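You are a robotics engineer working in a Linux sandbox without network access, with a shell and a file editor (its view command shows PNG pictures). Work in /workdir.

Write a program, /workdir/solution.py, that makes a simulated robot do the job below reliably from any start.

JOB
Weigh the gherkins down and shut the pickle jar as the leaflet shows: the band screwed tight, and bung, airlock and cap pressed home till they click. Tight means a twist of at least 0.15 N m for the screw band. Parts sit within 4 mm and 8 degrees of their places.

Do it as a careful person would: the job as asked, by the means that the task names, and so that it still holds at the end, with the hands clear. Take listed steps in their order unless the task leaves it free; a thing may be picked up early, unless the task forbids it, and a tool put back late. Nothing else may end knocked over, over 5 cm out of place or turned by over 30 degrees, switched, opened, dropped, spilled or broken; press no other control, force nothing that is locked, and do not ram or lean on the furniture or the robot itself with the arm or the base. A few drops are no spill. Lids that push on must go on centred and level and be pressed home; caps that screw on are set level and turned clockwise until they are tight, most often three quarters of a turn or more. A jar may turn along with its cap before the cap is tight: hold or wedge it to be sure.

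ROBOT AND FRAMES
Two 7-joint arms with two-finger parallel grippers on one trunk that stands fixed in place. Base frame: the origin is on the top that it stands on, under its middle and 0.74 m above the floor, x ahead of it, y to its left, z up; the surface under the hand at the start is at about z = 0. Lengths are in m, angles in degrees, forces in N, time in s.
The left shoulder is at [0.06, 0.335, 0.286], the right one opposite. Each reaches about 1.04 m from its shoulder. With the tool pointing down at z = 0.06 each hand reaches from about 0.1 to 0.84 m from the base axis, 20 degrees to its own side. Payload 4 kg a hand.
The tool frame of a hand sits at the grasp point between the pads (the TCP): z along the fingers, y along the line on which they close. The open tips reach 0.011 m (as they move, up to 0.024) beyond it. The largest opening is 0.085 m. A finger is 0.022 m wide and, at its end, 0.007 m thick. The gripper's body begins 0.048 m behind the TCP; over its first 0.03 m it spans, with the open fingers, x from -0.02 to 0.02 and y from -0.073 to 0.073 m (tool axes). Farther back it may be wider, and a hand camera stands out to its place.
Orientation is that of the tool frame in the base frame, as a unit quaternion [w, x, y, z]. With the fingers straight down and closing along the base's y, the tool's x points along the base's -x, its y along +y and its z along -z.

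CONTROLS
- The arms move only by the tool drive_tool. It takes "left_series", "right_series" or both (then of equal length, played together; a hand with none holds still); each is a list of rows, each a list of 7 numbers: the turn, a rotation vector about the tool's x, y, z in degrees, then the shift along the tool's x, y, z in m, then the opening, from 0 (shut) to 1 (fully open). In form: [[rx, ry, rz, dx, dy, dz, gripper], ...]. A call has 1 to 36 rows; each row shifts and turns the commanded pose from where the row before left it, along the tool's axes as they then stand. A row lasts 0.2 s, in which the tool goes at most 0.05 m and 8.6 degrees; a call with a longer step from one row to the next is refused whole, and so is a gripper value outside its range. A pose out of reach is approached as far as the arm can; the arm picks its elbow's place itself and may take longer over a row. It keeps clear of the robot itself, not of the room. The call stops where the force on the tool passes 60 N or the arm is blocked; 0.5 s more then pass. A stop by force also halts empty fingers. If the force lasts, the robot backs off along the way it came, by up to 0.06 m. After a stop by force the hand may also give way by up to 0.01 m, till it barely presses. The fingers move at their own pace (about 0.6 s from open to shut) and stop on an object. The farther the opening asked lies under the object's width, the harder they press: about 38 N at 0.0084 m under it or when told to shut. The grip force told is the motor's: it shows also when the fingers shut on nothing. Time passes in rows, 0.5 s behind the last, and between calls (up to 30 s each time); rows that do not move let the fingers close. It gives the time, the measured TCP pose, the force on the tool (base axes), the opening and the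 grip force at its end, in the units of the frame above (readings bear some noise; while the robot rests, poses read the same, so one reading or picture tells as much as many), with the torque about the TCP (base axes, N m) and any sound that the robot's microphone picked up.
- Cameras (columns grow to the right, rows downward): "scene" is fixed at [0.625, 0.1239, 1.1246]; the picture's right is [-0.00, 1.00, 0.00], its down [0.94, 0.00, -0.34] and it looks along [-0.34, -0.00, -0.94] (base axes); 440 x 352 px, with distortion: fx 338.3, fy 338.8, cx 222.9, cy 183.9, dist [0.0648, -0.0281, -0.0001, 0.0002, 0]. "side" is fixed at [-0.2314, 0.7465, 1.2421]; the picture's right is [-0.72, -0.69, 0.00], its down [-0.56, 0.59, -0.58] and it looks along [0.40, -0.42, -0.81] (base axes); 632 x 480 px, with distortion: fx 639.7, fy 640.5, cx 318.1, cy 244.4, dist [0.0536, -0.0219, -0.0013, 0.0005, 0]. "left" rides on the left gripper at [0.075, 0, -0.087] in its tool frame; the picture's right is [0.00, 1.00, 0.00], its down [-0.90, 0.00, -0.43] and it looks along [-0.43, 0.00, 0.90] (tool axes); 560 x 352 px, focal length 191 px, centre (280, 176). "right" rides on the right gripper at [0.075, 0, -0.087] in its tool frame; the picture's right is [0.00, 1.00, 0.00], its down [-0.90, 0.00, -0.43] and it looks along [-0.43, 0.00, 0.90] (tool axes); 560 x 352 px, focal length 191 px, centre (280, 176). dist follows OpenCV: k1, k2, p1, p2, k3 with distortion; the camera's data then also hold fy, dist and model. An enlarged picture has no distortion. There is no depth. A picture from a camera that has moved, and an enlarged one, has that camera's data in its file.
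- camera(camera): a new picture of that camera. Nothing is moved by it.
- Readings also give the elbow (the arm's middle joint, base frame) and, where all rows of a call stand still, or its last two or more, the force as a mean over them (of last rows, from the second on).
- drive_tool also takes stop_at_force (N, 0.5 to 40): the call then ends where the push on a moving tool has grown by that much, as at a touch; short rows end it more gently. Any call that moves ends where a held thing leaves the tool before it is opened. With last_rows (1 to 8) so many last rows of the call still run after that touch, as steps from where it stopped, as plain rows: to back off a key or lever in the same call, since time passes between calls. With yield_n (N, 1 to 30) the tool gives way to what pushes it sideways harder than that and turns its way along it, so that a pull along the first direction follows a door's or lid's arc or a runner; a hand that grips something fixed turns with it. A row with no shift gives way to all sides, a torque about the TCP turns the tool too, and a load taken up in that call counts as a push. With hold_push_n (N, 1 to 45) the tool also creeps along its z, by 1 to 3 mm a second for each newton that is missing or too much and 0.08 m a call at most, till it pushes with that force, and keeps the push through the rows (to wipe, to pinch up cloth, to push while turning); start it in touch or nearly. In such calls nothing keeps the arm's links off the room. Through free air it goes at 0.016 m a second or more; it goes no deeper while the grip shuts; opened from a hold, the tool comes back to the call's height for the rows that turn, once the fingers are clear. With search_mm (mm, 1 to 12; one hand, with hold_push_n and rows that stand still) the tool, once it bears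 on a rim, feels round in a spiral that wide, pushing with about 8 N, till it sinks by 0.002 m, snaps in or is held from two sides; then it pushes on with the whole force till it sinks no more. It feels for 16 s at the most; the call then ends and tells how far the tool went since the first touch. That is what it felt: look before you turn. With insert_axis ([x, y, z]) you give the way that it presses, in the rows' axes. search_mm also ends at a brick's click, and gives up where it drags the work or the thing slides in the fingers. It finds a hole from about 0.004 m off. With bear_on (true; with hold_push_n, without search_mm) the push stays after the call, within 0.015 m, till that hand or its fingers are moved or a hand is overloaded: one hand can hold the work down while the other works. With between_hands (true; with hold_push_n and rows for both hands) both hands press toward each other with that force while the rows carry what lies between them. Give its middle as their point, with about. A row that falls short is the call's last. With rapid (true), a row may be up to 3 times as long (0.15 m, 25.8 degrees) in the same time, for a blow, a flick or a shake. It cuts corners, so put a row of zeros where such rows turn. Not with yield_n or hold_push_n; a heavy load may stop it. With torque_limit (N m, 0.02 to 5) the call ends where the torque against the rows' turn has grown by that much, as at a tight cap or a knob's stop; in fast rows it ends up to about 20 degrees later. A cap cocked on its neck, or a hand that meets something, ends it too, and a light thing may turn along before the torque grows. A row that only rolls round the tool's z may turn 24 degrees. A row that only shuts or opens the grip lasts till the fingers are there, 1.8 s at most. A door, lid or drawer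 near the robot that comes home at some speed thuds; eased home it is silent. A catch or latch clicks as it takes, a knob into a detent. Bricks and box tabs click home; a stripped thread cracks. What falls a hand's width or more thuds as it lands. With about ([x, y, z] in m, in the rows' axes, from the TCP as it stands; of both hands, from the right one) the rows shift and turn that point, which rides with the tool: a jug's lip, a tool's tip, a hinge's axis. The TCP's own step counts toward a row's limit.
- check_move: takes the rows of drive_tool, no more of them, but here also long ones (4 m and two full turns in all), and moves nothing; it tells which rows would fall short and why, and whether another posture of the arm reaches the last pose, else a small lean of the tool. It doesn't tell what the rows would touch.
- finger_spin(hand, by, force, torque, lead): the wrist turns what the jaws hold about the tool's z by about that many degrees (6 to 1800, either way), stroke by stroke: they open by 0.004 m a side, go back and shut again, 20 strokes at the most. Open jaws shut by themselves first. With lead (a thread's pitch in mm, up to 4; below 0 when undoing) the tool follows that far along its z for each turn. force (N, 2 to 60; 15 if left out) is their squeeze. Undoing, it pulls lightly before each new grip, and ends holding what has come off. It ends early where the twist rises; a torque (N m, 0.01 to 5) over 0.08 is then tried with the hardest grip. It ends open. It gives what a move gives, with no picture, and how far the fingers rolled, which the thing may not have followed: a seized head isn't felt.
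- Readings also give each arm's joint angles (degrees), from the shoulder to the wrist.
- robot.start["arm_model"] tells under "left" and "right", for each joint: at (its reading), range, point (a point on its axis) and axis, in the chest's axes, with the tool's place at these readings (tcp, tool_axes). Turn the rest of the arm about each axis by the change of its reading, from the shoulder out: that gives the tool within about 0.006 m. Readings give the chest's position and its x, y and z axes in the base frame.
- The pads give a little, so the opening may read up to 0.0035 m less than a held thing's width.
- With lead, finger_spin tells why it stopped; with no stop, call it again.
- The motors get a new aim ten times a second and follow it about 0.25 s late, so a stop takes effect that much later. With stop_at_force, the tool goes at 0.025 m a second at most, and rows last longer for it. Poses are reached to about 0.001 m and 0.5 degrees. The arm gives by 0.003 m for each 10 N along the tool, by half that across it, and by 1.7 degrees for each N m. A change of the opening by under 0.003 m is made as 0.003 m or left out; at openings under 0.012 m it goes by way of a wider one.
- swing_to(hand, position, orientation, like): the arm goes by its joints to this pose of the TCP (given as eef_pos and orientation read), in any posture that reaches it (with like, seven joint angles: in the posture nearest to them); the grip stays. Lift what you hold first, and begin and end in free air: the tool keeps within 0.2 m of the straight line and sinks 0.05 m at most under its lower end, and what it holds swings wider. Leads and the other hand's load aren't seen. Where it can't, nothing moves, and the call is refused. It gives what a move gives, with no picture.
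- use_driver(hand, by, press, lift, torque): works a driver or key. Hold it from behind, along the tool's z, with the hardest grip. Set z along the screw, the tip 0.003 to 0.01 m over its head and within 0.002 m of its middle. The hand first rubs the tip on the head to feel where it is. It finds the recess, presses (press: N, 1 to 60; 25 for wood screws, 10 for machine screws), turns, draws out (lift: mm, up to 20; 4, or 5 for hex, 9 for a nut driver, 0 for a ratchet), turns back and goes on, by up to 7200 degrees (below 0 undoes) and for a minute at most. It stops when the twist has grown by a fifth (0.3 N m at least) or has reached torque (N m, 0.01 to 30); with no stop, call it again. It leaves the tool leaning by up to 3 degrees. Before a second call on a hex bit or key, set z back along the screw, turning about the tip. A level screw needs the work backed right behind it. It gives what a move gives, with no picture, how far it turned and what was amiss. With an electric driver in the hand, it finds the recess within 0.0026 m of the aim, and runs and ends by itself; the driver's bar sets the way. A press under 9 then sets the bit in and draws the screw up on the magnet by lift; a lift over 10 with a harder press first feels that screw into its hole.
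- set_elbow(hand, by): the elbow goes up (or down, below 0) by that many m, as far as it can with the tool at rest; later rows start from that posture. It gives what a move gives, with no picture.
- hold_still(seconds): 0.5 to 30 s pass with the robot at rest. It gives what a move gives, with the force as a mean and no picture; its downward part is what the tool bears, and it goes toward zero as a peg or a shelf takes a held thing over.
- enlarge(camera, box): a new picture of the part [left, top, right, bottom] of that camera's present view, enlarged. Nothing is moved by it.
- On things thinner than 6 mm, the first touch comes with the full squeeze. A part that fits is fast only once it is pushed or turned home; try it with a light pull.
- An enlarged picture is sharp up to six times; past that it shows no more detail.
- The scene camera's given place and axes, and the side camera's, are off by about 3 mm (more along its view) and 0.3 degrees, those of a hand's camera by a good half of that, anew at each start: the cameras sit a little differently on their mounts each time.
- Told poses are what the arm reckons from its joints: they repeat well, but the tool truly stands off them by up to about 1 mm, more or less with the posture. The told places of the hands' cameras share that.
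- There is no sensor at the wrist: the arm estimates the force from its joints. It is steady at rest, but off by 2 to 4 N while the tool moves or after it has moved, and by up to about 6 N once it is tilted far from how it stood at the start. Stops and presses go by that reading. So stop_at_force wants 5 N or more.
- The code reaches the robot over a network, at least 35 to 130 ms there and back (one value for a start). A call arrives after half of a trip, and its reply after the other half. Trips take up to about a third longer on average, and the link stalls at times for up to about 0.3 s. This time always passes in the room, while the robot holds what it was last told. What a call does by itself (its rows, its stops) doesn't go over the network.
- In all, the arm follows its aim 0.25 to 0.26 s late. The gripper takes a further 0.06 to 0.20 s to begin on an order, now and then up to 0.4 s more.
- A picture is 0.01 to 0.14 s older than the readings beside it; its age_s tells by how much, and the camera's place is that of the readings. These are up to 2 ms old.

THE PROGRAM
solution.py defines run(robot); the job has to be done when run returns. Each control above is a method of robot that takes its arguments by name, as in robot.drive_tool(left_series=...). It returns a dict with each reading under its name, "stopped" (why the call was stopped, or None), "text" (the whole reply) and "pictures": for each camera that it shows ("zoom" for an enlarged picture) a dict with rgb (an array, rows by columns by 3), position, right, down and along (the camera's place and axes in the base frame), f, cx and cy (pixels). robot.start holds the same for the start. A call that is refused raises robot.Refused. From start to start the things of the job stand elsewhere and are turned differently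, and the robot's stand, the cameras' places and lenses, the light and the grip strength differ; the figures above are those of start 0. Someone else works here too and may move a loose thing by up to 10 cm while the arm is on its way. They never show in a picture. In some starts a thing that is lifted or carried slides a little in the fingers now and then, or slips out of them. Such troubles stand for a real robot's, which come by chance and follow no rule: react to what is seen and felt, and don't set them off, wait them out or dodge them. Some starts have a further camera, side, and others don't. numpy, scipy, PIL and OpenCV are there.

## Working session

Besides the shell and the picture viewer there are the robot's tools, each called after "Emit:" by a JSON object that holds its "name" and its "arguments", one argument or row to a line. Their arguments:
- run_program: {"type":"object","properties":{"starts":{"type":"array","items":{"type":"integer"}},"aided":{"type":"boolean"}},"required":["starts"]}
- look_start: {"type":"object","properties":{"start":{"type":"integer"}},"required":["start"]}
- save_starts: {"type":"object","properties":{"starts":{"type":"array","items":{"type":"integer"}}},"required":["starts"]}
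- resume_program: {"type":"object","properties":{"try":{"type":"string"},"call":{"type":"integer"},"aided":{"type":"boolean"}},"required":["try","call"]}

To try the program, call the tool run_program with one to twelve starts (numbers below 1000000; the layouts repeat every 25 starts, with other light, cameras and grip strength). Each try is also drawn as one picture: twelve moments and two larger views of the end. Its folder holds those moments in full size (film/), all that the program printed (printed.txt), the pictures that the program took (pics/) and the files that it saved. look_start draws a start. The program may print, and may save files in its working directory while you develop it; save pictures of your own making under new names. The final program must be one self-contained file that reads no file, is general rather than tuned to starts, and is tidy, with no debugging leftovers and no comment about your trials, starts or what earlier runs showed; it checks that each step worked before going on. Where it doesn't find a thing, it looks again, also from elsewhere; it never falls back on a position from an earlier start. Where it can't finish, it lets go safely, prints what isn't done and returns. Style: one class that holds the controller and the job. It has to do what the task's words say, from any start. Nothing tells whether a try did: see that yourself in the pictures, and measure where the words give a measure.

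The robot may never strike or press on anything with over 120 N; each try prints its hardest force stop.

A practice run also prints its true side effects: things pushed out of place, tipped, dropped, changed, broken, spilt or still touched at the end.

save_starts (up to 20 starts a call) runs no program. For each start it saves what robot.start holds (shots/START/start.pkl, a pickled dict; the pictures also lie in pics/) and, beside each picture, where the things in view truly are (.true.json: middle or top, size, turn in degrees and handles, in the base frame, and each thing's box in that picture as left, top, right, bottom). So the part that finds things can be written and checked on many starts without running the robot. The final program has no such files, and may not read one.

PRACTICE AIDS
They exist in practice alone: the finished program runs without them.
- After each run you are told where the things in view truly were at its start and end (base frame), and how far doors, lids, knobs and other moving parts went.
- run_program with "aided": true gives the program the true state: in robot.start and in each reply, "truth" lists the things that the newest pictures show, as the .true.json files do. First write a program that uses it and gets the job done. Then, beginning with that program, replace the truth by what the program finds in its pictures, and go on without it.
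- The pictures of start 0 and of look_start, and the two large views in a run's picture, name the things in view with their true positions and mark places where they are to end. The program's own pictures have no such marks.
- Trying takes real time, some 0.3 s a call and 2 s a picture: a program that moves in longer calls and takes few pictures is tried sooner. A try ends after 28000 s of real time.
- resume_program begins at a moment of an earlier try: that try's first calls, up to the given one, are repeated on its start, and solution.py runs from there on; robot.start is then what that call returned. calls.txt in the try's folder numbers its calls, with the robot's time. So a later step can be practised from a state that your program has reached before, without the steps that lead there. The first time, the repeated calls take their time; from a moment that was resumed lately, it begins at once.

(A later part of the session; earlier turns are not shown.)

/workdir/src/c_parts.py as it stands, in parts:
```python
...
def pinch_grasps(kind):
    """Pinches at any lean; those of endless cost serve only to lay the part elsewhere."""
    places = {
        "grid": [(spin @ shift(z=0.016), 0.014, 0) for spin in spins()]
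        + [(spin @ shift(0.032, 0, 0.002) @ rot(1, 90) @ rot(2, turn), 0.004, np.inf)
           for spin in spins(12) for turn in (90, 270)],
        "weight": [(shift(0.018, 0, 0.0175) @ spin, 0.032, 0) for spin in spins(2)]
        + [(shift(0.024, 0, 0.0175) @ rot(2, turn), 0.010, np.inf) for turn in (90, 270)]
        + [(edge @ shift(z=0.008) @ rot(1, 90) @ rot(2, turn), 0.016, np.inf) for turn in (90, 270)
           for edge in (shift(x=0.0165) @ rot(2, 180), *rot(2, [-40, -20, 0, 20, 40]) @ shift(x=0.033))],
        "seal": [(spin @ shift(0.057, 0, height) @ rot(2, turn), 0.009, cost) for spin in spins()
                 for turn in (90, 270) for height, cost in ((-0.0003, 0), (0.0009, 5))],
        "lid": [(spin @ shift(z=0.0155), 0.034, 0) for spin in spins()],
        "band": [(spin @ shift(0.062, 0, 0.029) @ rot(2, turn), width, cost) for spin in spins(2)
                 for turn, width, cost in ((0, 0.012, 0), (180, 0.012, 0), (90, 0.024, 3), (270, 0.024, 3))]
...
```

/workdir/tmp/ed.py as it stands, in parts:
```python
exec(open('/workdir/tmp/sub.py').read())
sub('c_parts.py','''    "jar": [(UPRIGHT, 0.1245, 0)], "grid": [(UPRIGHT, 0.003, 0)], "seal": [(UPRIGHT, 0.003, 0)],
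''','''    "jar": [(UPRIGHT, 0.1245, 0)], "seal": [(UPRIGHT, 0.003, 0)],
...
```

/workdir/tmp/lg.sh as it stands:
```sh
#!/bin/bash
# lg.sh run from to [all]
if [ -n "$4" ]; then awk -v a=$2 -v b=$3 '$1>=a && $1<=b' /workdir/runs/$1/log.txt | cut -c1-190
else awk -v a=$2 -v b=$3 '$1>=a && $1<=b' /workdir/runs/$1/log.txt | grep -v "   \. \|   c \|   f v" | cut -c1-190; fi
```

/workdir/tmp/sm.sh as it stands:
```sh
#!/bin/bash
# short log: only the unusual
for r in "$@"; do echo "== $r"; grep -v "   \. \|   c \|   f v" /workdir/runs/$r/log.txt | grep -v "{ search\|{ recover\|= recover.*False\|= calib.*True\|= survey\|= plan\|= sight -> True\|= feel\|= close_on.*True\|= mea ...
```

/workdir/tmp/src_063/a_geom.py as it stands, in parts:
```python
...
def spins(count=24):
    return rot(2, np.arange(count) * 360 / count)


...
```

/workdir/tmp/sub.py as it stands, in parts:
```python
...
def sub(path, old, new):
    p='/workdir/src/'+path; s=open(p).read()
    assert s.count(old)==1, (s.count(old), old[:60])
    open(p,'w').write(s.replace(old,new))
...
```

Emit:
{"name": "resume_program", "arguments": {
  "try": "064_start16",
  "call": 60,
  "aided": true
}}

```text
start 16: the program ran to its end; ended at 509 s after 206 calls; force stops 0; side effects: none; picture: runs/065_start16/film.png
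truly, at the start (base frame, m): pressing grid middle [0.134, 0.087, 0.018], turned 76.0 degrees; marble weight middle [0.475, 0.222, 0.016], turned 116.0 degrees; marble weight middle [0.454, 0.072, 0.016], turned -175.0 degrees; rubber seal middle [0.233, -0.312, 0.01], turned -66.0 degrees; jar lid middle [0.455, -0.266, 0.013], turned -107.0 degrees; airlock float middle [0.45, -0.011, 0.022], turned 5.0 degrees; screw band middle [0.412, -0.523, 0.023], turned -124.0 degrees; rubber bung middle [0.28, 0.335, 0.011], turned 30.0 degrees; airlock cup middle [0.277, 0.128, 0.018], turned -168.0 degrees; airlock cap middle [0.098, 0.222, 0.012], turned -131.0 degrees; leaflet middle [0.664, -0.05, 0.133], turned -90.0 degrees; seal holder middle [0.241, -0.276, 0.006], turned -11.0 degrees; pickle jar middle [0.29, -0.1, 0.088], turned -90.0 degrees; airlock holder middle [0.38, 0.07, 0.01], turned -90.0 degrees
truly, at the end (base frame, m): pressing grid middle [0.291, -0.1, 0.144], turned -107.0 degrees; marble weight middle [0.475, 0.222, 0.016], turned 116.0 degrees; marble weight middle [0.454, 0.072, 0.016], turned -175.0 degrees; rubber seal middle [0.233, -0.312, 0.01], turned -66.0 degrees; jar lid middle [0.456, -0.267, 0.013], turned -107.0 degrees; airlock float middle [0.45, -0.011, 0.022], turned 5.0 degrees; screw band middle [0.412, -0.523, 0.023], turned -124.0 degrees; rubber bung middle [0.28, 0.335, 0.011], turned 30.0 degrees; airlock cup middle [0.277, 0.128, 0.018], turned -168.0 degrees; airlock cap middle [0.098, 0.222, 0.012], turned -131.0 degrees
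Not done: weight 1, weight 2, seal, lid, band, bung, cup, float, cap
```

```bash
cd /workdir; tmp/lg.sh 065_start16 0 300 | cut -c1-170 | head -70
```

```text
   0  { recover grid
   1   { search grid
   9    = search_jar grid -> None T(368,-260,19 f-24 y20 t157)
  14   = search grid -> None (365.8,-269.4,32.0 y156 t141.7)T(368,-260,19 f-24 y20 t157)
  14  = recover grid -> False 
  14  { fit_part grid
  14   { pick grid
  14    = plan grid -> None 
  18    = measure right grid -> True (372.3,-259.1,34.0 y-37 t156.8)T(368,-260,19 f-24 y20 t157)
  18    { search grid .
  75    = search grid -> None (371.9,-278.7,35.5 y-125 t50.0)T(368,-260,19 f-24 y20 t157)
  75    = plan grid -> (14.96,right,468) 
  79    = measure right grid -> True (372.5,-260.9,28.9 y-17 t23.5)T(368,-260,19 f-24 y20 t157)
  79    = plan grid -> (2.181,right,310) 
  83    = measure right grid -> True (372.0,-261.9,33.0 y-25 t158.0)T(368,-260,19 f-24 y20 t157)
  83    { search grid .
 140    = search grid -> None (374.3,-274.9,35.5 y-108 t50.0)T(368,-260,19 f-24 y20 t157)
 140    = plan grid -> (10.68,right,265) 
 144    = measure right grid -> True (374.4,-259.2,33.7 y-31 t156.9)T(368,-260,19 f-24 y20 t157)
 144    = plan grid -> None 
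 151    = measure left grid -> True (381.0,-263.3,34.1 y-30 t156.8)T(368,-260,19 f-24 y20 t157)
 151    = plan grid -> None 
 155     = feel left -> 0.001053 
 156    = close_on left -> True 
 159    = measure_hold -> None grid(378.9,-263.0,65.3 y-30 t156.4)T(368,-261,49 f6 y21 t156)
 159   = pick grid -> False 
 159   { put_aside
 159    = plan grid -> (15.22,right,291) 
 159    = plan grid -> (13.55,left,400) 
 159    = plan grid -> (17.96,right,245) 
 159    = plan grid -> (11.37,right,422) 
 159    = plan grid -> (18.31,left,428) 
 159    = plan grid -> (3.626,right,287) 
 159    = plan grid -> (23.67,left,429) 
 159    = plan grid -> (12.55,left,473) 
 159    = plan grid -> (3.448,right,287) 
 159    = plan grid -> (8.658,right,400) 
 159    = plan grid -> (4.084,right,126) 
 164    = feel left -> 0.001248 (454.4,-129.0,33.8 y-67 t49.9)
 167   = put_aside -> None 
 167   { pick grid
 167    = plan grid -> (3.448,right,287) 
 172    = measure right grid -> True (454.9,-129.5,0.4 y0 t0.3)T(456,-127,18 f0 y-123 t0)
 172    = plan grid -> (1.246,right,333) 
 176    = measure right grid -> True (455.5,-127.8,0.0 y-0 t0.0)T(456,-127,18 f0 y-123 t0)
 176    = plan grid -> (0.3356,right,333) 
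 180     = feel right -> 0.000663 
 181    = close_on right -> True 
 184    = measure_hold -> None grid(455.0,-127.8,29.9 y-0 t0.2)T(455,-128,48 f30 y-123 t0)
 184   = pick grid -> True 
 184   { lower grid
 188    = sight -> True (290.5,-100.1,0.0 y0 t0.0)T(290,-100,88 f0 y-90 t0)
 191    = measure_hold -> None grid(291.1,-100.0,200.0 y15 t0.2)T(291,-100,218 f200 y-107 t0)
 198    = feel right -> 0.004261 (290.5,-100.4,126.3 y15 t0.0)
 198   = lower grid -> True 
 205    = sight -> True (290.4,-100.0,0.0 y0 t0.0)T(290,-100,88 f0 y-90 t0)
 205   = inspect right grid -> (290.9,-100.3,126.1 y15 t0.5) T(291,-100,144 f126 y-107 t0)
 205   = sits grid -> True 
 205  = fit_part grid -> None 
 206  END ['grid'] t 509.4 cpu 123.523350244
```

```bash
cd /workdir; python - <<'EOF'
exec(open('/workdir/tmp/sub.py').read())
sub('c_parts.py','''           for spin in spins(12) for turn in (90, 270)],
        "weight"''','''           for spin in spins() for turn in (90, 270)],
        "weight"''')
EOF
rm -rf tmp/src_066; cp -r src tmp/src_066; awk 'length>120' src/*.py; dev/build.sh dev; rm -rf runs/060_* runs/061_* runs/062_* runs/063_*; df -h /workdir | tail -1
```

```text
1864 solution.py
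/dev/vda        252G  6.3G   75G   8% /
```

Emit:
{"name": "run_program", "arguments": {
  "starts": [76,78,79,80,81,83,85,86,87,88,89,90],
  "aided": true
}}

```text
start 76: the program ran to its end; ended at 773 s after 510 calls; force stops 0; side effects: none; picture: runs/066_start76/film.png
truly, at the start (base frame, m): pressing grid middle [0.312, 0.506, 0.018], turned -46.0 degrees; marble weight middle [0.524, 0.259, 0.016], turned 73.0 degrees; marble weight middle [0.189, 0.209, 0.016], turned 34.0 degrees; rubber seal middle [0.224, -0.184, 0.009], turned 79.0 degrees; jar lid middle [0.487, -0.096, 0.013], turned -89.0 degrees; airlock float middle [0.457, 0.359, 0.022], turned -6.0 degrees; screw band middle [0.454, -0.404, 0.023], turned -33.0 degrees; rubber bung middle [0.507, 0.099, 0.011], turned 124.0 degrees; airlock cup middle [0.194, 0.069, 0.018], turned 154.0 degrees; airlock cap middle [0.309, 0.267, 0.012], turned -12.0 degrees; pickle jar middle [0.34, 0.0, 0.088], turned -90.0 degrees; leaflet middle [0.683, -0.024, 0.133], turned -87.0 degrees; seal holder middle [0.27, -0.162, 0.006], turned -69.0 degrees; airlock holder middle [0.43, 0.17, 0.01], turned -90.0 degrees
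truly, at the end (base frame, m): pressing grid middle [0.341, 0.0, 0.144], turned -106.0 degrees; marble weight middle [0.341, -0.029, 0.146], turned -88.0 degrees; marble weight middle [0.34, 0.029, 0.146], turned 92.0 degrees; rubber seal middle [0.34, 0.001, 0.174], turned 154.0 degrees; jar lid middle [0.34, 0.0, 0.18], turned -74.0 degrees; airlock float middle [0.34, 0.0, 0.235], turned -52.0 degrees; screw band middle [0.34, 0.001, 0.181], turned -10.0 degrees; rubber bung middle [0.34, 0.0, 0.192], turned 112.0 degrees; airlock cup middle [0.34, 0.0, 0.217], turned 44.0 degrees; airlock cap middle [0.34, 0.0, 0.251], turned -42.0 degrees
The gherkins are weighed down and the jar is shut.

start 78: the program ran to its end; ended at 792 s after 537 calls; force stops 0; side effects: none; picture: runs/066_start78/film.png
truly, at the start (base frame, m): pressing grid middle [0.279, -0.133, 0.018], turned 32.0 degrees; marble weight middle [0.508, 0.204, 0.016], turned 80.0 degrees; marble weight middle [0.237, 0.263, 0.016], turned -57.0 degrees; rubber seal middle [0.828, 0.007, 0.002], turned 34.0 degrees; jar lid middle [0.688, 0.178, 0.013], turned 3.0 degrees; airlock float middle [0.215, -0.022, 0.022], turned 169.0 degrees; screw band middle [0.875, 0.228, 0.023], turned -61.0 degrees; rubber bung middle [0.123, 0.015, 0.011], turned -56.0 degrees; airlock cup middle [0.491, -0.137, 0.018], turned -32.0 degrees; airlock cap middle [0.128, -0.115, 0.012], turned -64.0 degrees; pickle jar middle [0.5, 0.04, 0.088], turned 0.0 degrees; airlock holder middle [0.33, 0.13, 0.01], turned 0.0 degrees; leaflet middle [0.541, 0.392, 0.133], turned -4.0 degrees
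truly, at the end (base frame, m): pressing grid middle [0.502, 0.04, 0.144], turned 32.0 degrees; marble weight middle [0.529, 0.039, 0.146], turned -3.0 degrees; marble weight middle [0.474, 0.041, 0.146], turned 178.0 degrees; rubber seal middle [0.5, 0.04, 0.174], turned 4.0 degrees; jar lid middle [0.5, 0.039, 0.18], turned -13.0 degrees; airlock float middle [0.501, 0.039, 0.235], turned -158.0 degrees; screw band middle [0.501, 0.04, 0.181], turned -130.0 degrees; rubber bung middle [0.5, 0.039, 0.191], turned -110.0 degrees; airlock cup middle [0.5, 0.039, 0.217], turned -61.0 degrees; airlock cap middle [0.5, 0.039, 0.251], turned -19.0 degrees
The gherkins are weighed down and the jar is shut.

start 79: the program ran to its end; ended at 882 s after 548 calls; force stops 0; side effects: none; picture: runs/066_start79/film.png
truly, at the start (base frame, m): pressing grid middle [0.311, -0.166, 0.018], turned -132.0 degrees; marble weight middle [0.175, 0.267, 0.016], turned 136.0 degrees; marble weight middle [0.357, -0.035, 0.016], turned -24.0 degrees; rubber seal middle [0.684, -0.014, 0.014], turned 160.0 degrees; jar lid middle [0.66, 0.162, 0.013], turned 4.0 degrees; airlock float middle [0.281, -0.006, 0.022], turned 168.0 degrees; screw band middle [0.944, 0.049, 0.023], turned -66.0 degrees; rubber bung middle [0.36, 0.313, 0.011], turned 106.0 degrees; airlock cup middle [0.031, 0.109, 0.018], turned -155.0 degrees; airlock cap middle [0.172, 0.079, 0.012], turned 60.0 degrees; pickle jar middle [0.5, 0.04, 0.088], turned 0.0 degrees; airlock holder middle [0.33, 0.13, 0.01], turned 0.0 degrees; leaflet middle [0.612, 0.389, 0.133], turned 1.0 degrees; seal holder middle [0.67, -0.015, 0.006], turned 45.0 degrees
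truly, at the end (base frame, m): pressing grid middle [0.505, 0.054, 0.144], turned 153.0 degrees; marble weight middle [0.478, 0.061, 0.146], turned 166.0 degrees; marble weight middle [0.53, 0.049, 0.146], turned -14.0 degrees; rubber seal middle [0.504, 0.055, 0.174], turned -170.0 degrees; jar lid middle [0.504, 0.055, 0.18], turned -27.0 degrees; airlock float middle [0.281, -0.006, 0.022], turned 168.0 degrees; screw band middle [0.503, 0.055, 0.181], turned 21.0 degrees; rubber bung middle [0.428, 0.098, 0.011], turned 27.0 degrees; airlock cup middle [0.031, 0.109, 0.018], turned -155.0 degrees; airlock cap middle [0.172, 0.079, 0.012], turned 60.0 degrees
Stopped: the bung was not found within reach
Not done: bung, cup, float, cap

start 80: the program ran to its end; ended at 1000 s after 589 calls; force stops 0; side effects: none; picture: runs/066_start80/film.png
truly, at the start (base frame, m): pressing grid middle [0.223, 0.13, 0.018], turned 48.0 degrees; marble weight middle [0.494, 0.386, 0.016], turned -6.0 degrees; marble weight middle [0.338, 0.403, 0.016], turned -173.0 degrees; rubber seal middle [0.24, -0.406, 0.002], turned -155.0 degrees; jar lid middle [0.405, -0.195, 0.013], turned -90.0 degrees; airlock float middle [0.187, -0.078, 0.022], turned -69.0 degrees; screw band middle [0.443, -0.365, 0.023], turned -95.0 degrees; rubber bung middle [0.144, 0.314, 0.011], turned -76.0 degrees; airlock cup middle [0.496, 0.263, 0.018], turned -53.0 degrees; airlock cap middle [0.301, 0.303, 0.012], turned -51.0 degrees; pickle jar middle [0.29, -0.05, 0.088], turned -90.0 degrees; leaflet middle [0.614, -0.024, 0.133], turned -95.0 degrees; seal holder middle [0.235, -0.22, 0.006], turned -45.0 degrees; airlock holder middle [0.38, 0.12, 0.01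], turned -90.0 degrees
truly, at the end (base frame, m): pressing grid middle [0.301, -0.028, 0.144], turned -12.0 degrees; marble weight middle [0.316, -0.003, 0.146], turned 60.0 degrees; marble weight middle [0.288, -0.051, 0.146], turned -119.0 degrees; rubber seal middle [0.301, -0.029, 0.174], turned -145.0 degrees; jar lid middle [0.3, -0.029, 0.18], turned -91.0 degrees; airlock float middle [0.299, -0.028, 0.235], turned -7.0 degrees; screw band middle [0.3, -0.028, 0.181], turned -176.0 degrees; rubber bung middle [0.3, -0.029, 0.191], turned -85.0 degrees; airlock cup middle [0.3, -0.029, 0.217], turned -141.0 degrees; airlock cap middle [0.3, -0.029, 0.251], turned -98.0 degrees
The gherkins are weighed down and the jar is shut.

start 81: the program ran to its end; ended at 854 s after 548 calls; force stops 0; side effects: none; picture: runs/066_start81/film.png
truly, at the start (base frame, m): pressing grid middle [0.299, -0.199, 0.018], turned -163.0 degrees; marble weight middle [0.167, 0.002, 0.016], turned -100.0 degrees; marble weight middle [0.214, 0.146, 0.016], turned -18.0 degrees; rubber seal middle [0.78, -0.129, 0.002], turned 132.0 degrees; jar lid middle [0.67, 0.19, 0.013], turned 160.0 degrees; airlock float middle [0.198, -0.222, 0.022], turned -32.0 degrees; screw band middle [0.884, 0.219, 0.023], turned -177.0 degrees; rubber bung middle [0.33, 0.237, 0.011], turned 91.0 degrees; airlock cup middle [0.279, -0.018, 0.018], turned 132.0 degrees; airlock cap middle [0.429, -0.145, 0.012], turned -103.0 degrees; leaflet middle [0.444, 0.394, 0.133], turned 1.0 degrees; pickle jar middle [0.5, 0.04, 0.088], turned 0.0 degrees; airlock holder middle [0.33, 0.13, 0.01], turned 0.0 degrees; seal holder middle [0.67, -0.015, 0.006], turned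 45.0 degrees
truly, at the end (base frame, m): pressing grid middle [0.51, 0.041, 0.144], turned -155.0 degrees; marble weight middle [0.536, 0.036, 0.146], turned -9.0 degrees; marble weight middle [0.482, 0.046, 0.146], turned 170.0 degrees; rubber seal middle [0.509, 0.041, 0.174], turned -149.0 degrees; jar lid middle [0.508, 0.042, 0.18], turned 138.0 degrees; airlock float middle [0.508, 0.041, 0.235], turned 12.0 degrees; screw band middle [0.509, 0.041, 0.181], turned 133.0 degrees; rubber bung middle [0.508, 0.042, 0.191], turned 54.0 degrees; airlock cup middle [0.508, 0.042, 0.217], turned -153.0 degrees; airlock cap middle [0.508, 0.042, 0.251], turned -88.0 degrees
The gherkins are weighed down and the jar is shut.

start 83: the program ran to its end; ended at 872 s after 549 calls; force stops 0; side effects: none; picture: runs/066_start83/film.png
truly, at the start (base frame, m): pressing grid middle [0.32, 0.167, 0.018], turned 115.0 degrees; marble weight middle [0.4, 0.45, 0.016], turned -8.0 degrees; marble weight middle [0.339, 0.326, 0.016], turned -121.0 degrees; rubber seal middle [0.181, -0.189, 0.009], turned -18.0 degrees; jar lid middle [0.489, -0.088, 0.013], turned -175.0 degrees; airlock float middle [0.156, 0.083, 0.022], turned -39.0 degrees; screw band middle [0.428, -0.397, 0.023], turned 145.0 degrees; rubber bung middle [0.222, -0.02, 0.011], turned 136.0 degrees; airlock cup middle [0.216, 0.059, 0.018], turned 141.0 degrees; airlock cap middle [0.455, 0.297, 0.012], turned -96.0 degrees; airlock holder middle [0.43, 0.17, 0.01], turned -90.0 degrees; pickle jar middle [0.34, 0.0, 0.088], turned -90.0 degrees; leaflet middle [0.674, -0.032, 0.133], turned -88.0 degrees; seal holder middle [0.263, -0.182, 0.006], turned -53.0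 degrees
truly, at the end (base frame, m): pressing grid middle [0.339, 0.0, 0.144], turned 85.0 degrees; marble weight middle [0.339, -0.029, 0.146], turned -91.0 degrees; marble weight middle [0.34, 0.028, 0.146], turned 89.0 degrees; rubber seal middle [0.34, 0.001, 0.174], turned 42.0 degrees; jar lid middle [0.341, 0.001, 0.18], turned -160.0 degrees; airlock float middle [0.34, 0.002, 0.235], turned -68.0 degrees; screw band middle [0.34, 0.001, 0.181], turned 171.0 degrees; rubber bung middle [0.341, 0.001, 0.191], turned -167.0 degrees; airlock cup middle [0.341, 0.001, 0.217], turned 62.0 degrees; airlock cap middle [0.341, 0.001, 0.251], turned -140.0 degrees
The gherkins are weighed down and the jar is shut.

start 85: the program ran to its end; ended at 889 s after 612 calls; force stops 0; side effects: none; picture: runs/066_start85/film.png
truly, at the start (base frame, m): pressing grid middle [0.065, 0.107, 0.018], turned -88.0 degrees; marble weight middle [0.448, 0.194, 0.016], turned 5.0 degrees; marble weight middle [0.419, 0.385, 0.016], turned 99.0 degrees; rubber seal middle [0.053, -0.183, 0.002], turned -173.0 degrees; jar lid middle [0.468, -0.178, 0.013], turned -92.0 degrees; airlock float middle [0.532, 0.205, 0.022], turned 47.0 degrees; screw band middle [0.456, -0.369, 0.023], turned -1.0 degrees; rubber bung middle [0.149, 0.324, 0.011], turned 69.0 degrees; airlock cup middle [0.447, -0.059, 0.018], turned -150.0 degrees; airlock cap middle [0.473, 0.033, 0.012], turned -152.0 degrees; pickle jar middle [0.29, -0.05, 0.088], turned -90.0 degrees; airlock holder middle [0.38, 0.12, 0.01], turned -90.0 degrees; seal holder middle [0.235, -0.22, 0.006], turned -45.0 degrees; leaflet middle [0.654, -0.149, 0.133], turned -87.0 degrees
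truly, at the end (base frame, m): pressing grid middle [0.29, -0.042, 0.144], turned -141.0 degrees; marble weight middle [0.287, -0.068, 0.146], turned -96.0 degrees; marble weight middle [0.293, -0.015, 0.146], turned 84.0 degrees; rubber seal middle [0.29, -0.044, 0.174], turned -156.0 degrees; jar lid middle [0.29, -0.044, 0.18], turned -71.0 degrees; airlock float middle [0.292, -0.044, 0.235], turned -1.0 degrees; screw band middle [0.29, -0.043, 0.181], turned 28.0 degrees; rubber bung middle [0.29, -0.044, 0.191], turned 20.0 degrees; airlock cup middle [0.29, -0.044, 0.217], turned -153.0 degrees; airlock cap middle [0.29, -0.044, 0.251], turned 178.0 degrees
The gherkins are weighed down and the jar is shut.

start 86: the program ran to its end; ended at 791 s after 512 calls; force stops 0; side effects: none; picture: runs/066_start86/film.png
truly, at the start (base frame, m): pressing grid middle [0.519, 0.035, 0.018], turned 5.0 degrees; marble weight middle [0.526, 0.187, 0.016], turned 27.0 degrees; marble weight middle [0.35, 0.337, 0.016], turned 8.0 degrees; rubber seal middle [0.245, -0.217, 0.012], turned 103.0 degrees; jar lid middle [0.5, -0.113, 0.013], turned -104.0 degrees; airlock float middle [0.277, 0.238, 0.022], turned 43.0 degrees; screw band middle [0.435, -0.41, 0.023], turned -114.0 degrees; rubber bung middle [0.484, 0.383, 0.011], turned 116.0 degrees; airlock cup middle [0.349, 0.147, 0.018], turned 68.0 degrees; airlock cap middle [0.208, 0.126, 0.012], turned 68.0 degrees; pickle jar middle [0.34, 0.0, 0.088], turned -90.0 degrees; seal holder middle [0.254, -0.193, 0.006], turned -52.0 degrees; airlock holder middle [0.43, 0.17, 0.01], turned -90.0 degrees
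truly, at the end (base frame, m): pressing grid middle [0.345, 0.007, 0.144], turned -20.0 degrees; marble weight middle [0.349, 0.035, 0.146], turned 82.0 degrees; marble weight middle [0.341, -0.019, 0.146], turned -98.0 degrees; rubber seal middle [0.344, 0.008, 0.174], turned 137.0 degrees; jar lid middle [0.343, 0.007, 0.18], turned -99.0 degrees; airlock float middle [0.343, 0.007, 0.235], turned 59.0 degrees; screw band middle [0.344, 0.008, 0.181], turned 161.0 degrees; rubber bung middle [0.343, 0.007, 0.191], turned 74.0 degrees; airlock cup middle [0.343, 0.007, 0.217], turned 78.0 degrees; airlock cap middle [0.343, 0.007, 0.251], turned 38.0 degrees
The gherkins are weighed down and the jar is shut.

start 87: the program ran to its end; ended at 920 s after 559 calls; force stops 0; side effects: none; picture: runs/066_start87/film.png
truly, at the start (base frame, m): pressing grid middle [0.155, -0.009, 0.018], turned 80.0 degrees; marble weight middle [0.467, 0.194, 0.016], turned 115.0 degrees; marble weight middle [0.599, 0.272, 0.016], turned 32.0 degrees; rubber seal middle [0.245, -0.385, 0.009], turned 171.0 degrees; jar lid middle [0.49, -0.272, 0.013], turned -95.0 degrees; airlock float middle [0.496, -0.047, 0.022], turned -92.0 degrees; screw band middle [0.567, -0.438, 0.023], turned 11.0 degrees; rubber bung middle [0.338, 0.174, 0.011], turned -104.0 degrees; airlock cup middle [0.513, -0.105, 0.018], turned 78.0 degrees; airlock cap middle [0.529, 0.103, 0.012], turned -146.0 degrees; pickle jar middle [0.34, -0.1, 0.088], turned -90.0 degrees; airlock holder middle [0.43, 0.07, 0.01], turned -90.0 degrees; seal holder middle [0.284, -0.314, 0.006], turned -36.0 degrees; leaflet middle [0.674, -0.098, 0.133], turned -90.0 degrees
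truly, at the end (base frame, m): pressing grid middle [0.344, -0.092, 0.144], turned 44.0 degrees; marble weight middle [0.348, -0.065, 0.146], turned 81.0 degrees; marble weight middle [0.34, -0.118, 0.146], turned -98.0 degrees; rubber seal middle [0.344, -0.094, 0.174], turned 167.0 degrees; jar lid middle [0.344, -0.093, 0.18], turned -76.0 degrees; airlock float middle [0.344, -0.093, 0.235], turned -79.0 degrees; screw band middle [0.343, -0.093, 0.181], turned 24.0 degrees; rubber bung middle [0.344, -0.093, 0.191], turned -158.0 degrees; airlock cup middle [0.344, -0.093, 0.217], turned -60.0 degrees; airlock cap middle [0.344, -0.093, 0.251], turned -161.0 degrees
The gherkins are weighed down and the jar is shut.

start 88: the program ran to its end; ended at 904 s after 553 calls; force stops 0; side effects: none; picture: runs/066_start88/film.png
truly, at the start (base frame, m): pressing grid middle [0.228, 0.242, 0.018], turned -106.0 degrees; marble weight middle [0.384, 0.468, 0.016], turned 175.0 degrees; marble weight middle [0.202, 0.392, 0.016], turned -68.0 degrees; rubber seal middle [0.148, -0.16, 0.009], turned 117.0 degrees; jar lid middle [0.41, -0.11, 0.013], turned -88.0 degrees; airlock float middle [0.192, 0.508, 0.022], turned -5.0 degrees; screw band middle [0.323, -0.355, 0.023], turned -174.0 degrees; rubber bung middle [0.133, 0.215, 0.011], turned 126.0 degrees; airlock cup middle [0.435, 0.048, 0.018], turned 97.0 degrees; airlock cap middle [0.141, 0.125, 0.012], turned -52.0 degrees; airlock holder middle [0.38, 0.22, 0.01], turned -90.0 degrees; leaflet middle [0.606, 0.138, 0.133], turned -95.0 degrees; pickle jar middle [0.29, 0.05, 0.088], turned -90.0 degrees; seal holder middle [0.205, -0.144, 0.006], turned -43.0 degrees
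truly, at the end (base frame, m): pressing grid middle [0.293, 0.05, 0.144], turned -142.0 degrees; marble weight middle [0.295, 0.079, 0.146], turned 83.0 degrees; marble weight middle [0.29, 0.024, 0.146], turned -96.0 degrees; rubber seal middle [0.293, 0.052, 0.174], turned 51.0 degrees; jar lid middle [0.292, 0.051, 0.18], turned -64.0 degrees; airlock float middle [0.291, 0.052, 0.235], turned -51.0 degrees; screw band middle [0.292, 0.052, 0.181], turned 120.0 degrees; rubber bung middle [0.292, 0.051, 0.191], turned 123.0 degrees; airlock cup middle [0.292, 0.051, 0.217], turned 46.0 degrees; airlock cap middle [0.292, 0.051, 0.251], turned -68.0 degrees
The gherkins are weighed down and the jar is shut.

start 89: the program ran to its end; ended at 804 s after 528 calls; force stops 0; side effects: none; picture: runs/066_start89/film.png
truly, at the start (base frame, m): pressing grid middle [0.152, 0.177, 0.018], turned 117.0 degrees; marble weight middle [0.622, 0.338, 0.016], turned 88.0 degrees; marble weight middle [0.498, 0.096, 0.016], turned -29.0 degrees; rubber seal middle [0.209, -0.191, 0.009], turned -105.0 degrees; jar lid middle [0.473, -0.137, 0.013], turned -91.0 degrees; airlock float middle [0.485, -0.038, 0.022], turned 68.0 degrees; screw band middle [0.595, -0.316, 0.023], turned 156.0 degrees; rubber bung middle [0.267, 0.253, 0.011], turned 47.0 degrees; airlock cup middle [0.178, 0.367, 0.018], turned -112.0 degrees; airlock cap middle [0.49, 0.429, 0.012], turned 165.0 degrees; airlock holder middle [0.43, 0.22, 0.01], turned -90.0 degrees; pickle jar middle [0.34, 0.05, 0.088], turned -90.0 degrees; seal holder middle [0.279, -0.133, 0.006], turned -40.0 degrees; leaflet middle [0.675, 0.04, 0.133], turned -92.0 degrees
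truly, at the end (base frame, m): pressing grid middle [0.338, 0.055, 0.144], turned 81.0 degrees; marble weight middle [0.341, 0.083, 0.146], turned 84.0 degrees; marble weight middle [0.335, 0.027, 0.146], turned -95.0 degrees; rubber seal middle [0.337, 0.054, 0.174], turned -112.0 degrees; jar lid middle [0.338, 0.054, 0.18], turned -67.0 degrees; airlock float middle [0.338, 0.054, 0.235], turned 97.0 degrees; screw band middle [0.338, 0.055, 0.181], turned -136.0 degrees; rubber bung middle [0.338, 0.054, 0.192], turned 23.0 degrees; airlock cup middle [0.338, 0.054, 0.217], turned 59.0 degrees; airlock cap middle [0.338, 0.054, 0.251], turned 105.0 degrees
The gherkins are weighed down and the jar is shut.

start 90: the program ran to its end; ended at 761 s after 512 calls; force stops 0; side effects: none; picture: runs/066_start90/film.png
truly, at the start (base frame, m): pressing grid middle [0.295, 0.169, 0.018], turned -174.0 degrees; marble weight middle [0.474, 0.325, 0.016], turned 134.0 degrees; marble weight middle [0.157, 0.19, 0.016], turned 88.0 degrees; rubber seal middle [0.1, -0.127, 0.009], turned -3.0 degrees; jar lid middle [0.505, 0.001, 0.013], turned 110.0 degrees; airlock float middle [0.367, 0.431, 0.022], turned 167.0 degrees; screw band middle [0.405, -0.409, 0.023], turned -69.0 degrees; rubber bung middle [0.38, 0.132, 0.011], turned 1.0 degrees; airlock cup middle [0.516, 0.16, 0.018], turned 156.0 degrees; airlock cap middle [0.229, 0.269, 0.012], turned 160.0 degrees; pickle jar middle [0.34, 0.0, 0.088], turned -90.0 degrees; airlock holder middle [0.43, 0.17, 0.01], turned -90.0 degrees; leaflet middle [0.711, 0.029, 0.133], turned -90.0 degrees; seal holder middle [0.154, -0.123, 0.006], turned -80.0 degrees
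truly, at the end (base frame, m): pressing grid middle [0.341, 0.008, 0.144], turned 149.0 degrees; marble weight middle [0.336, -0.019, 0.146], turned -97.0 degrees; marble weight middle [0.343, 0.036, 0.146], turned 82.0 degrees; rubber seal middle [0.34, 0.009, 0.174], turned 4.0 degrees; jar lid middle [0.341, 0.008, 0.18], turned 102.0 degrees; airlock float middle [0.342, 0.007, 0.235], turned 104.0 degrees; screw band middle [0.34, 0.008, 0.181], turned -136.0 degrees; rubber bung middle [0.341, 0.008, 0.191], turned -72.0 degrees; airlock cup middle [0.341, 0.008, 0.217], turned -168.0 degrees; airlock cap middle [0.341, 0.008, 0.251], turned 129.0 degrees
The gherkins are weighed down and the jar is shut.
```

```bash
cd /workdir; tmp/sm.sh 066_start{79,80,85} | cut -c1-200
```

```text
== 066_start79
43:grid 76:weight1 111:weight2 147:seal 181:lid 216:band 
 229   = pick band -> False 
 229   { put_aside
 237   = put_aside -> None 
(119.9,False) (229,False) (36.02,True) 381:bung 
 397    SLIP swing_to the bung slipped out of the hand ['(416.6,235.6,236.2 y-89 t176.4)', '(227.9,-335.0,517.0 y-19 t160.0)']
 402    = search bung -> None (430.0,106.0,0.0 y0 t0.0)T(428,98,11 f-11 y27 t63)
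 419     = search_jar bung -> None T(428,98,11 f-11 y27 t63)
 475    = search bung -> None (430.0,106.0,0.0 y0 t0.0)T(428,98,11 f-11 y27 t63)
 491     = search_jar bung -> None T(428,98,11 f-11 y27 t63)
 548  END ['grid', 'weight 1', 'weight 2', 'seal', 'lid', 'band'] t 881.8 cpu 118.79990826100001
== 066_start80
43:grid 76:weight1 
  94    = search weight 1 -> None (365.8,412.9,0.0 y-173 t0.0)T(494,386,16 f0 y-6 t0) T(341,409,16 f0 y-172 t0)
 107    SLIP swing_to the weight 1 slipped out of the hand ['(406.4,195.4,197.7 y-49 t170.4)', '(227.3,-335.1,516.7 y-7 t160.3)']
 112    = search weight 1 -> None (393.9,180.4,0.0 y80 t0.0)T(494,386,16 f0 y-6 t0) T(396,198,23 f-3 y85 t37)
149:weight2 182:seal 220:lid 250:band (119.5,False) (219,False) (46.29,True) 
 397   = inspect right band -> None T(294,-35,181 f158 y-161 t0)
(13.59,True) 418:bung 475:cup 
 503      >> drive_tool ['the left tool went since the first touch: [0.001, -0.0006, 0.0001]']
517:float 550:cap 
 589  END ['grid', 'weight 1', 'weight 2', 'seal', 'lid', 'band', 'bung', 'cup', 'float', 'cap'] t 1000.2 cpu 137.36159757800002
== 066_start85
43:grid 75:weight1 
  87    = close_on left -> False 
  91    = measure left weight 1 -> False (422.8,359.0,-0.4 y99 t0.1)T(448,194,16 f0 y5 t0) T(359,325,16 f0 y100 t0)
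  96    = search weight 1 -> None (363.3,300.2,0.0 y98 t0.0)T(448,194,16 f0 y5 t0) T(359,325,16 f0 y100 t0)
129:weight2 163:seal 
 196   = sits seal -> False 
 208    = close_on right -> False 
 213    = sits seal -> False 
245:lid 279:band (119.5,False) (219.3,False) (40.81,True) 425:bung 498:cup 539:float 571:cap 
 612  END ['grid', 'weight 1', 'weight 2', 'seal', 'lid', 'band', 'bung', 'cup', 'float', 'cap'] t 889.4 cpu 72.214891155
```

```bash
cd /workdir; n=$(grep -n "{ tighten" runs/066_start80/log.txt | head -1 | cut -d: -f1); m=$(grep -n "= tighten" runs/066_start80/log.txt | head -1 | cut -d: -f1); sed -n "${n},${m}p" runs/066_start80/log.txt | grep -v "   f v\|   c " | cut -c1-130 | sed 's/  */ /g' | awk '/drive/{c++; if(c%2==0 && !/STOP/) next} {print}' | head -150
```

```text
 285 { tighten
 286 . swing r (334.2,-7.2,268.7 y45 t179.7) F [-0.7 -1. -0.9] w85.1/0 [48 18 2 92 -1 70 5]
 287 . drive r (333.2,-7.1,269.3 y45 t179.8) F [ 1. -0.8 -1.9] w26.3/0 Mz0.00
 289 . drive r (333.7,-7.0,219.2 y45 t179.7) F [ 1.6 -1.3 -1.3] w26.3/0 Mz0.18
 289 = feel right -> 0.0004155 
 290 = close_on right -> True 
 290 { twist right 120 True .
 291 . drive r (333.7,-7.0,219.0 y45 t179.7) F [ 1.7 -2. -1.3] w11.8/31 Mz0.18
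 293 . drive r (343.7,-20.5,218.9 y29 t179.8) F [-0.3 -1.2 -0.8] w11.8/31 Mz0.08
 295 . drive r (349.8,-36.7,218.7 y13 t179.7) F [-1. -2.6 -1.9] w11.8/31 Mz-0.01
 297 . drive r (351.1,-53.7,218.2 y-3 t179.7) F [-2.9 -2.1 0.1] w11.8/31 Mz-0.06
 299 . drive r (348.0,-70.0,217.9 y-19 t179.6) F [-1.3 0.1 1. ] w11.8/30 Mz0.09
 301 . drive r (340.1,-85.6,217.8 y-35 t179.6) F [-1.2 -1. -0.2] w11.8/31 Mz0.10
 303 . drive r (328.5,-97.9,217.6 y-51 t179.6) F [-2.7 -0.4 1.8] w11.8/31 Mz0.17
 305 . drive r (314.3,-106.7,217.3 y-67 t179.5) F [-2.5 2.8 -0.4] w11.8/30 Mz0.17
 307 . drive r (306.0,-109.6,216.9 y-75 t179.5) F [-3. -0.6 -1.4] w11.8/30 Mz0.17
 307 = twist right -> (119.5,False) 
 309 . drive r (307.7,-110.2,267.7 y-75 t179.5) F [ 0.7 -1.1 -1.8] w24.1/0 Mz-0.08
 311 . swing r (276.5,-3.3,242.4 y-75 t179.6) F [ 0.9 -2.4 -0.9] w85.1/0 [ 56 15 0 102 0 63 132]
 313 = inspect right band -> (291.2,-49.4,162.7 y-75 t0.5) T(290,-50,186 f163 y105 t0)
 314 . swing r (274.8,10.4,267.2 y105 t179.8) F [ 0.5 -2.1 -0.3] w85.1/0 [ 56 15 3 96 -1 68 -47]
 315 . drive r (274.8,10.4,267.2 y105 t179.8) F [ 0.3 -2.2 -0.1] w26.3/0 Mz-0.02
 317 . drive r (274.3,10.3,216.7 y105 t179.7) F [ 0.2 -1.2 -0.7] w26.3/0 Mz0.11
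 317 = feel right -> 0.0006704 
 318 = close_on right -> True 
 318 { twist right 220 False .
 319 . drive r (274.8,10.8,216.4 y105 t179.4) F [-7.1 -6.8 29.8] w12.6/31 Mz-0.33
 321 . drive r (285.7,12.6,216.2 y94 t179.5) F [-6.1 -9.4 30.1] w12.6/31 Mz-0.38
 323 . drive r (296.6,12.7,216.0 y85 t179.6) F [-6.2 -8.2 29. ] w11.8/31 Mz-0.37
 325 . drive r (307.1,11.0,215.6 y75 t179.6) F [-7.3 -7. 30.1] w11.8/31 Mz-0.19
 327 . drive r (317.8,7.9,215.3 y65 t179.8) F [-6. -5.4 28.4] w11.8/30 Mz-0.21
 329 . drive r (327.4,3.2,215.1 y56 t179.5) F [-5.7 -6.4 30.8] w11.8/31 Mz-0.12
 331 . drive r (335.6,-4.2,214.9 y45 t179.7) F [-4.9 -6.7 27.6] w11.8/31 Mz0.02
 333 . drive r (343.1,-12.0,214.6 y36 t179.7) F [-5.6 -7.5 29.3] w11.8/31 Mz0.27
 335 . drive r (349.2,-20.7,214.2 y26 t179.9) F [-3.7 -6.5 30.1] w11.8/31 Mz0.19
 337 . drive r (352.4,-30.8,214.0 y16 t179.8) F [-4. -6.5 30. ] w11.8/31 Mz0.24
 339 . drive r (354.6,-41.3,213.8 y6 t179.8) F [-4.4 -5.6 30.1] w11.8/31 Mz0.38
 341 . drive r (354.9,-52.1,213.4 y-4 t179.9) F [-6.9 -5. 30.9] w11.8/31 Mz0.43
 343 . drive r (352.8,-62.4,213.3 y-14 t179.7) F [-6.2 -5.2 29.6] w12.6/31 Mz0.36
 345 . drive r (348.7,-72.3,213.1 y-24 t179.7) F [-8.8 -3.9 27.1] w12.6/31 Mz0.57
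 347 . drive r (343.8,-81.0,212.8 y-34 t179.6) F [-8.6 -2.5 31.4] w12.6/30 Mz0.60
 349 . drive r (337.2,-89.7,212.2 y-44 t179.5) F [-7. -3.9 30.1] w12.6/30 Mz0.58
 351 . drive r (329.2,-97.0,211.9 y-54 t179.4) F [-6. -2.7 29.9] w12.6/31 Mz0.43
 353 . drive r (320.2,-102.8,211.8 y-64 t179.4) F [-6.9 -1.7 31.9] w12.6/31 Mz0.54
 355 . drive r (309.8,-107.0,211.4 y-74 t179.3) F [-7.7 -5.5 31.8] w12.6/31 Mz0.66
 357 . drive r (299.4,-109.4,211.1 y-84 t179.2) F [-6.7 -3.2 32.2] w12.6/31 Mz0.59
 359 . drive r (288.4,-109.8,210.7 y-93 t179.4) F [-7.8 -3.3 29.9] w12.6/31 Mz0.71
 361 . drive r (277.3,-108.4,210.2 y-104 t179.3) F [-6.5 -4.3 31.7] w12.6/30 Mz0.50
 363 . drive r (266.8,-105.1,209.8 y-114 t179.2) F [-8.2 -4.5 30.8] w12.6/30 Mz0.48
 364 = twist right -> (219,False) 
 365 . drive r (266.3,-104.9,209.8 y-114 t179.5) F [ 0.8 0.1 -0.3] w24.1/0 Mz0.04
 367 . drive r (268.3,-106.1,260.4 y-115 t179.5) F [ 1.2 -0.8 -0.7] w85.1/0 Mz0.05
 368 . swing r (334.1,-14.0,239.7 y-115 t179.6) F [-0.1 -2.3 -1.8] w85.1/0 [ 49 19 -1 97 1 64 163]
 370 = inspect right band -> (292.8,-46.9,159.0 y67 t0.5) T(291,-47,182 f159 y-113 t0)
 371 . swing r (317.5,10.4,263.5 y67 t179.9) F [-0.4 -0.3 -0.8] w85.1/0 [ 52 18 1 92 0 69 -14]
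 373 . drive r (316.8,9.4,243.4 y67 t179.9) F [ 1.7 -0.6 0. ] w26.3/0 Mz0.19
 374 = feel right -> 0.0005917 
 375 . drive r (316.5,11.2,214.2 y67 t179.9) F [-2.1 -1.4 1. ] w11.8/31 Mz0.00
 375 = close_on right -> True 
 375 { twist right 180 False .
 377 . drive r (322.3,9.6,213.9 y61 t179.7) F [-5.6 -7.3 30. ] w11.8/31 Mz-0.05
 379 . drive r (330.9,3.7,213.3 y52 t179.3) F [-5.1 -6.6 28.7] w11.8/32 Mz0.04
 381 . drive r (339.6,-3.1,213.0 y42 t179.3) F [-4.7 -6.4 29.5] w11.8/31 Mz0.04
 383 . drive r (345.5,-9.6,213.0 y32 t179.4) F [-7.4 -1.3 31.3] w11.8/31 Mz0.06
 385 . drive r (350.6,-12.3,212.9 y22 t178.4) F [-6.1 8.9 26.3] w11.8/30 Mz-0.13
 387 . drive r (353.9,-15.9,213.2 y19 t178.3) F [3.2 9.8 8.1] w11.8/31 Mz-0.43
 388 = twist right -> (46.29,True) 
 389 . drive r (353.1,-13.9,212.6 y20 t178.6) F [ 1.4 -1.8 -2. ] w24.1/0 Mz0.06
 391 . drive r (352.3,-21.5,256.2 y21 t179.6) F [ 1. -0.1 -0.8] w84.7/0 Mz-0.05
 392 . swing r (246.5,-65.2,242.3 y21 t179.4) F [ 1.2 -1.2 -0.2] w84.7/0 [ 56 6 -2 113 0 60 33]
 395 . swing r (223.6,-87.5,344.4 y30 t179.9) F [-0.7 -1.3 -2.5] w84.7/0 [ 56 -2 0 102 0 80 26]
 397 = inspect right band -> None T(294,-35,181 f158 y-161 t0)
 398 . swing r (237.9,-78.4,261.8 y30 t179.9) F [ 1.6 -0.5 -1.1] w84.7/0 [ 54 3 0 112 0 65 24]
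 400 = sight -> True (292.9,-34.6,0.0 y-2 t0.0)T(294,-35,88 f0 y-107 t0)
 401 . swing r (351.6,-15.0,262.7 y-161 t179.9) F [-1.1 -2. -0.5] w84.7/0 [ 47 19 0 92 0 69 -151]
 403 . drive r (352.0,-15.4,242.3 y-161 t179.8) F [ 2.1 -1.7 -1.4] w26.3/0 Mz0.09
 404 = feel right -> 0.0009495 
 405 . drive r (352.1,-14.8,212.0 y-161 t179.7) F [ 0.8 0. -0.7] w11.8/31 Mz0.09
 405 = close_on right -> True 
 405 { twist right 230 False .
 407 . drive r (353.0,-15.0,211.6 y-165 t179.0) F [-4.7 2. 26.6] w12.6/31 Mz0.43
 409 . drive r (357.8,-18.3,210.7 y-172 t178.1) F [-1.5 9.1 26.8] w12.6/31 Mz0.47
 411 . drive r (361.6,-24.2,210.4 y-176 t178.5) F [8.6 7.6 8.4] w11.8/31 Mz-0.24
 412 = twist right -> (13.59,True) 
 413 . drive r (361.4,-23.9,210.4 y-175 t178.8) F [ 0.7 -3.4 -2.4] w24.1/0 Mz-0.02
 415 . drive r (356.5,-27.2,252.2 y-174 t179.7) F [ 0.6 -1.2 -1. ] w85.1/0 Mz0.01
 416 . swing r (342.1,-29.9,242.3 y-174 t179.7) F [-0.3 -0.1 -1.6] w85.1/0 [ 46 18 1 98 0 64 -139]
 418 = inspect right band -> (302.0,-29.4,158.4 y4 t0.4) T(300,-28,181 f158 y-176 t0)
 418 = tighten -> None 
```

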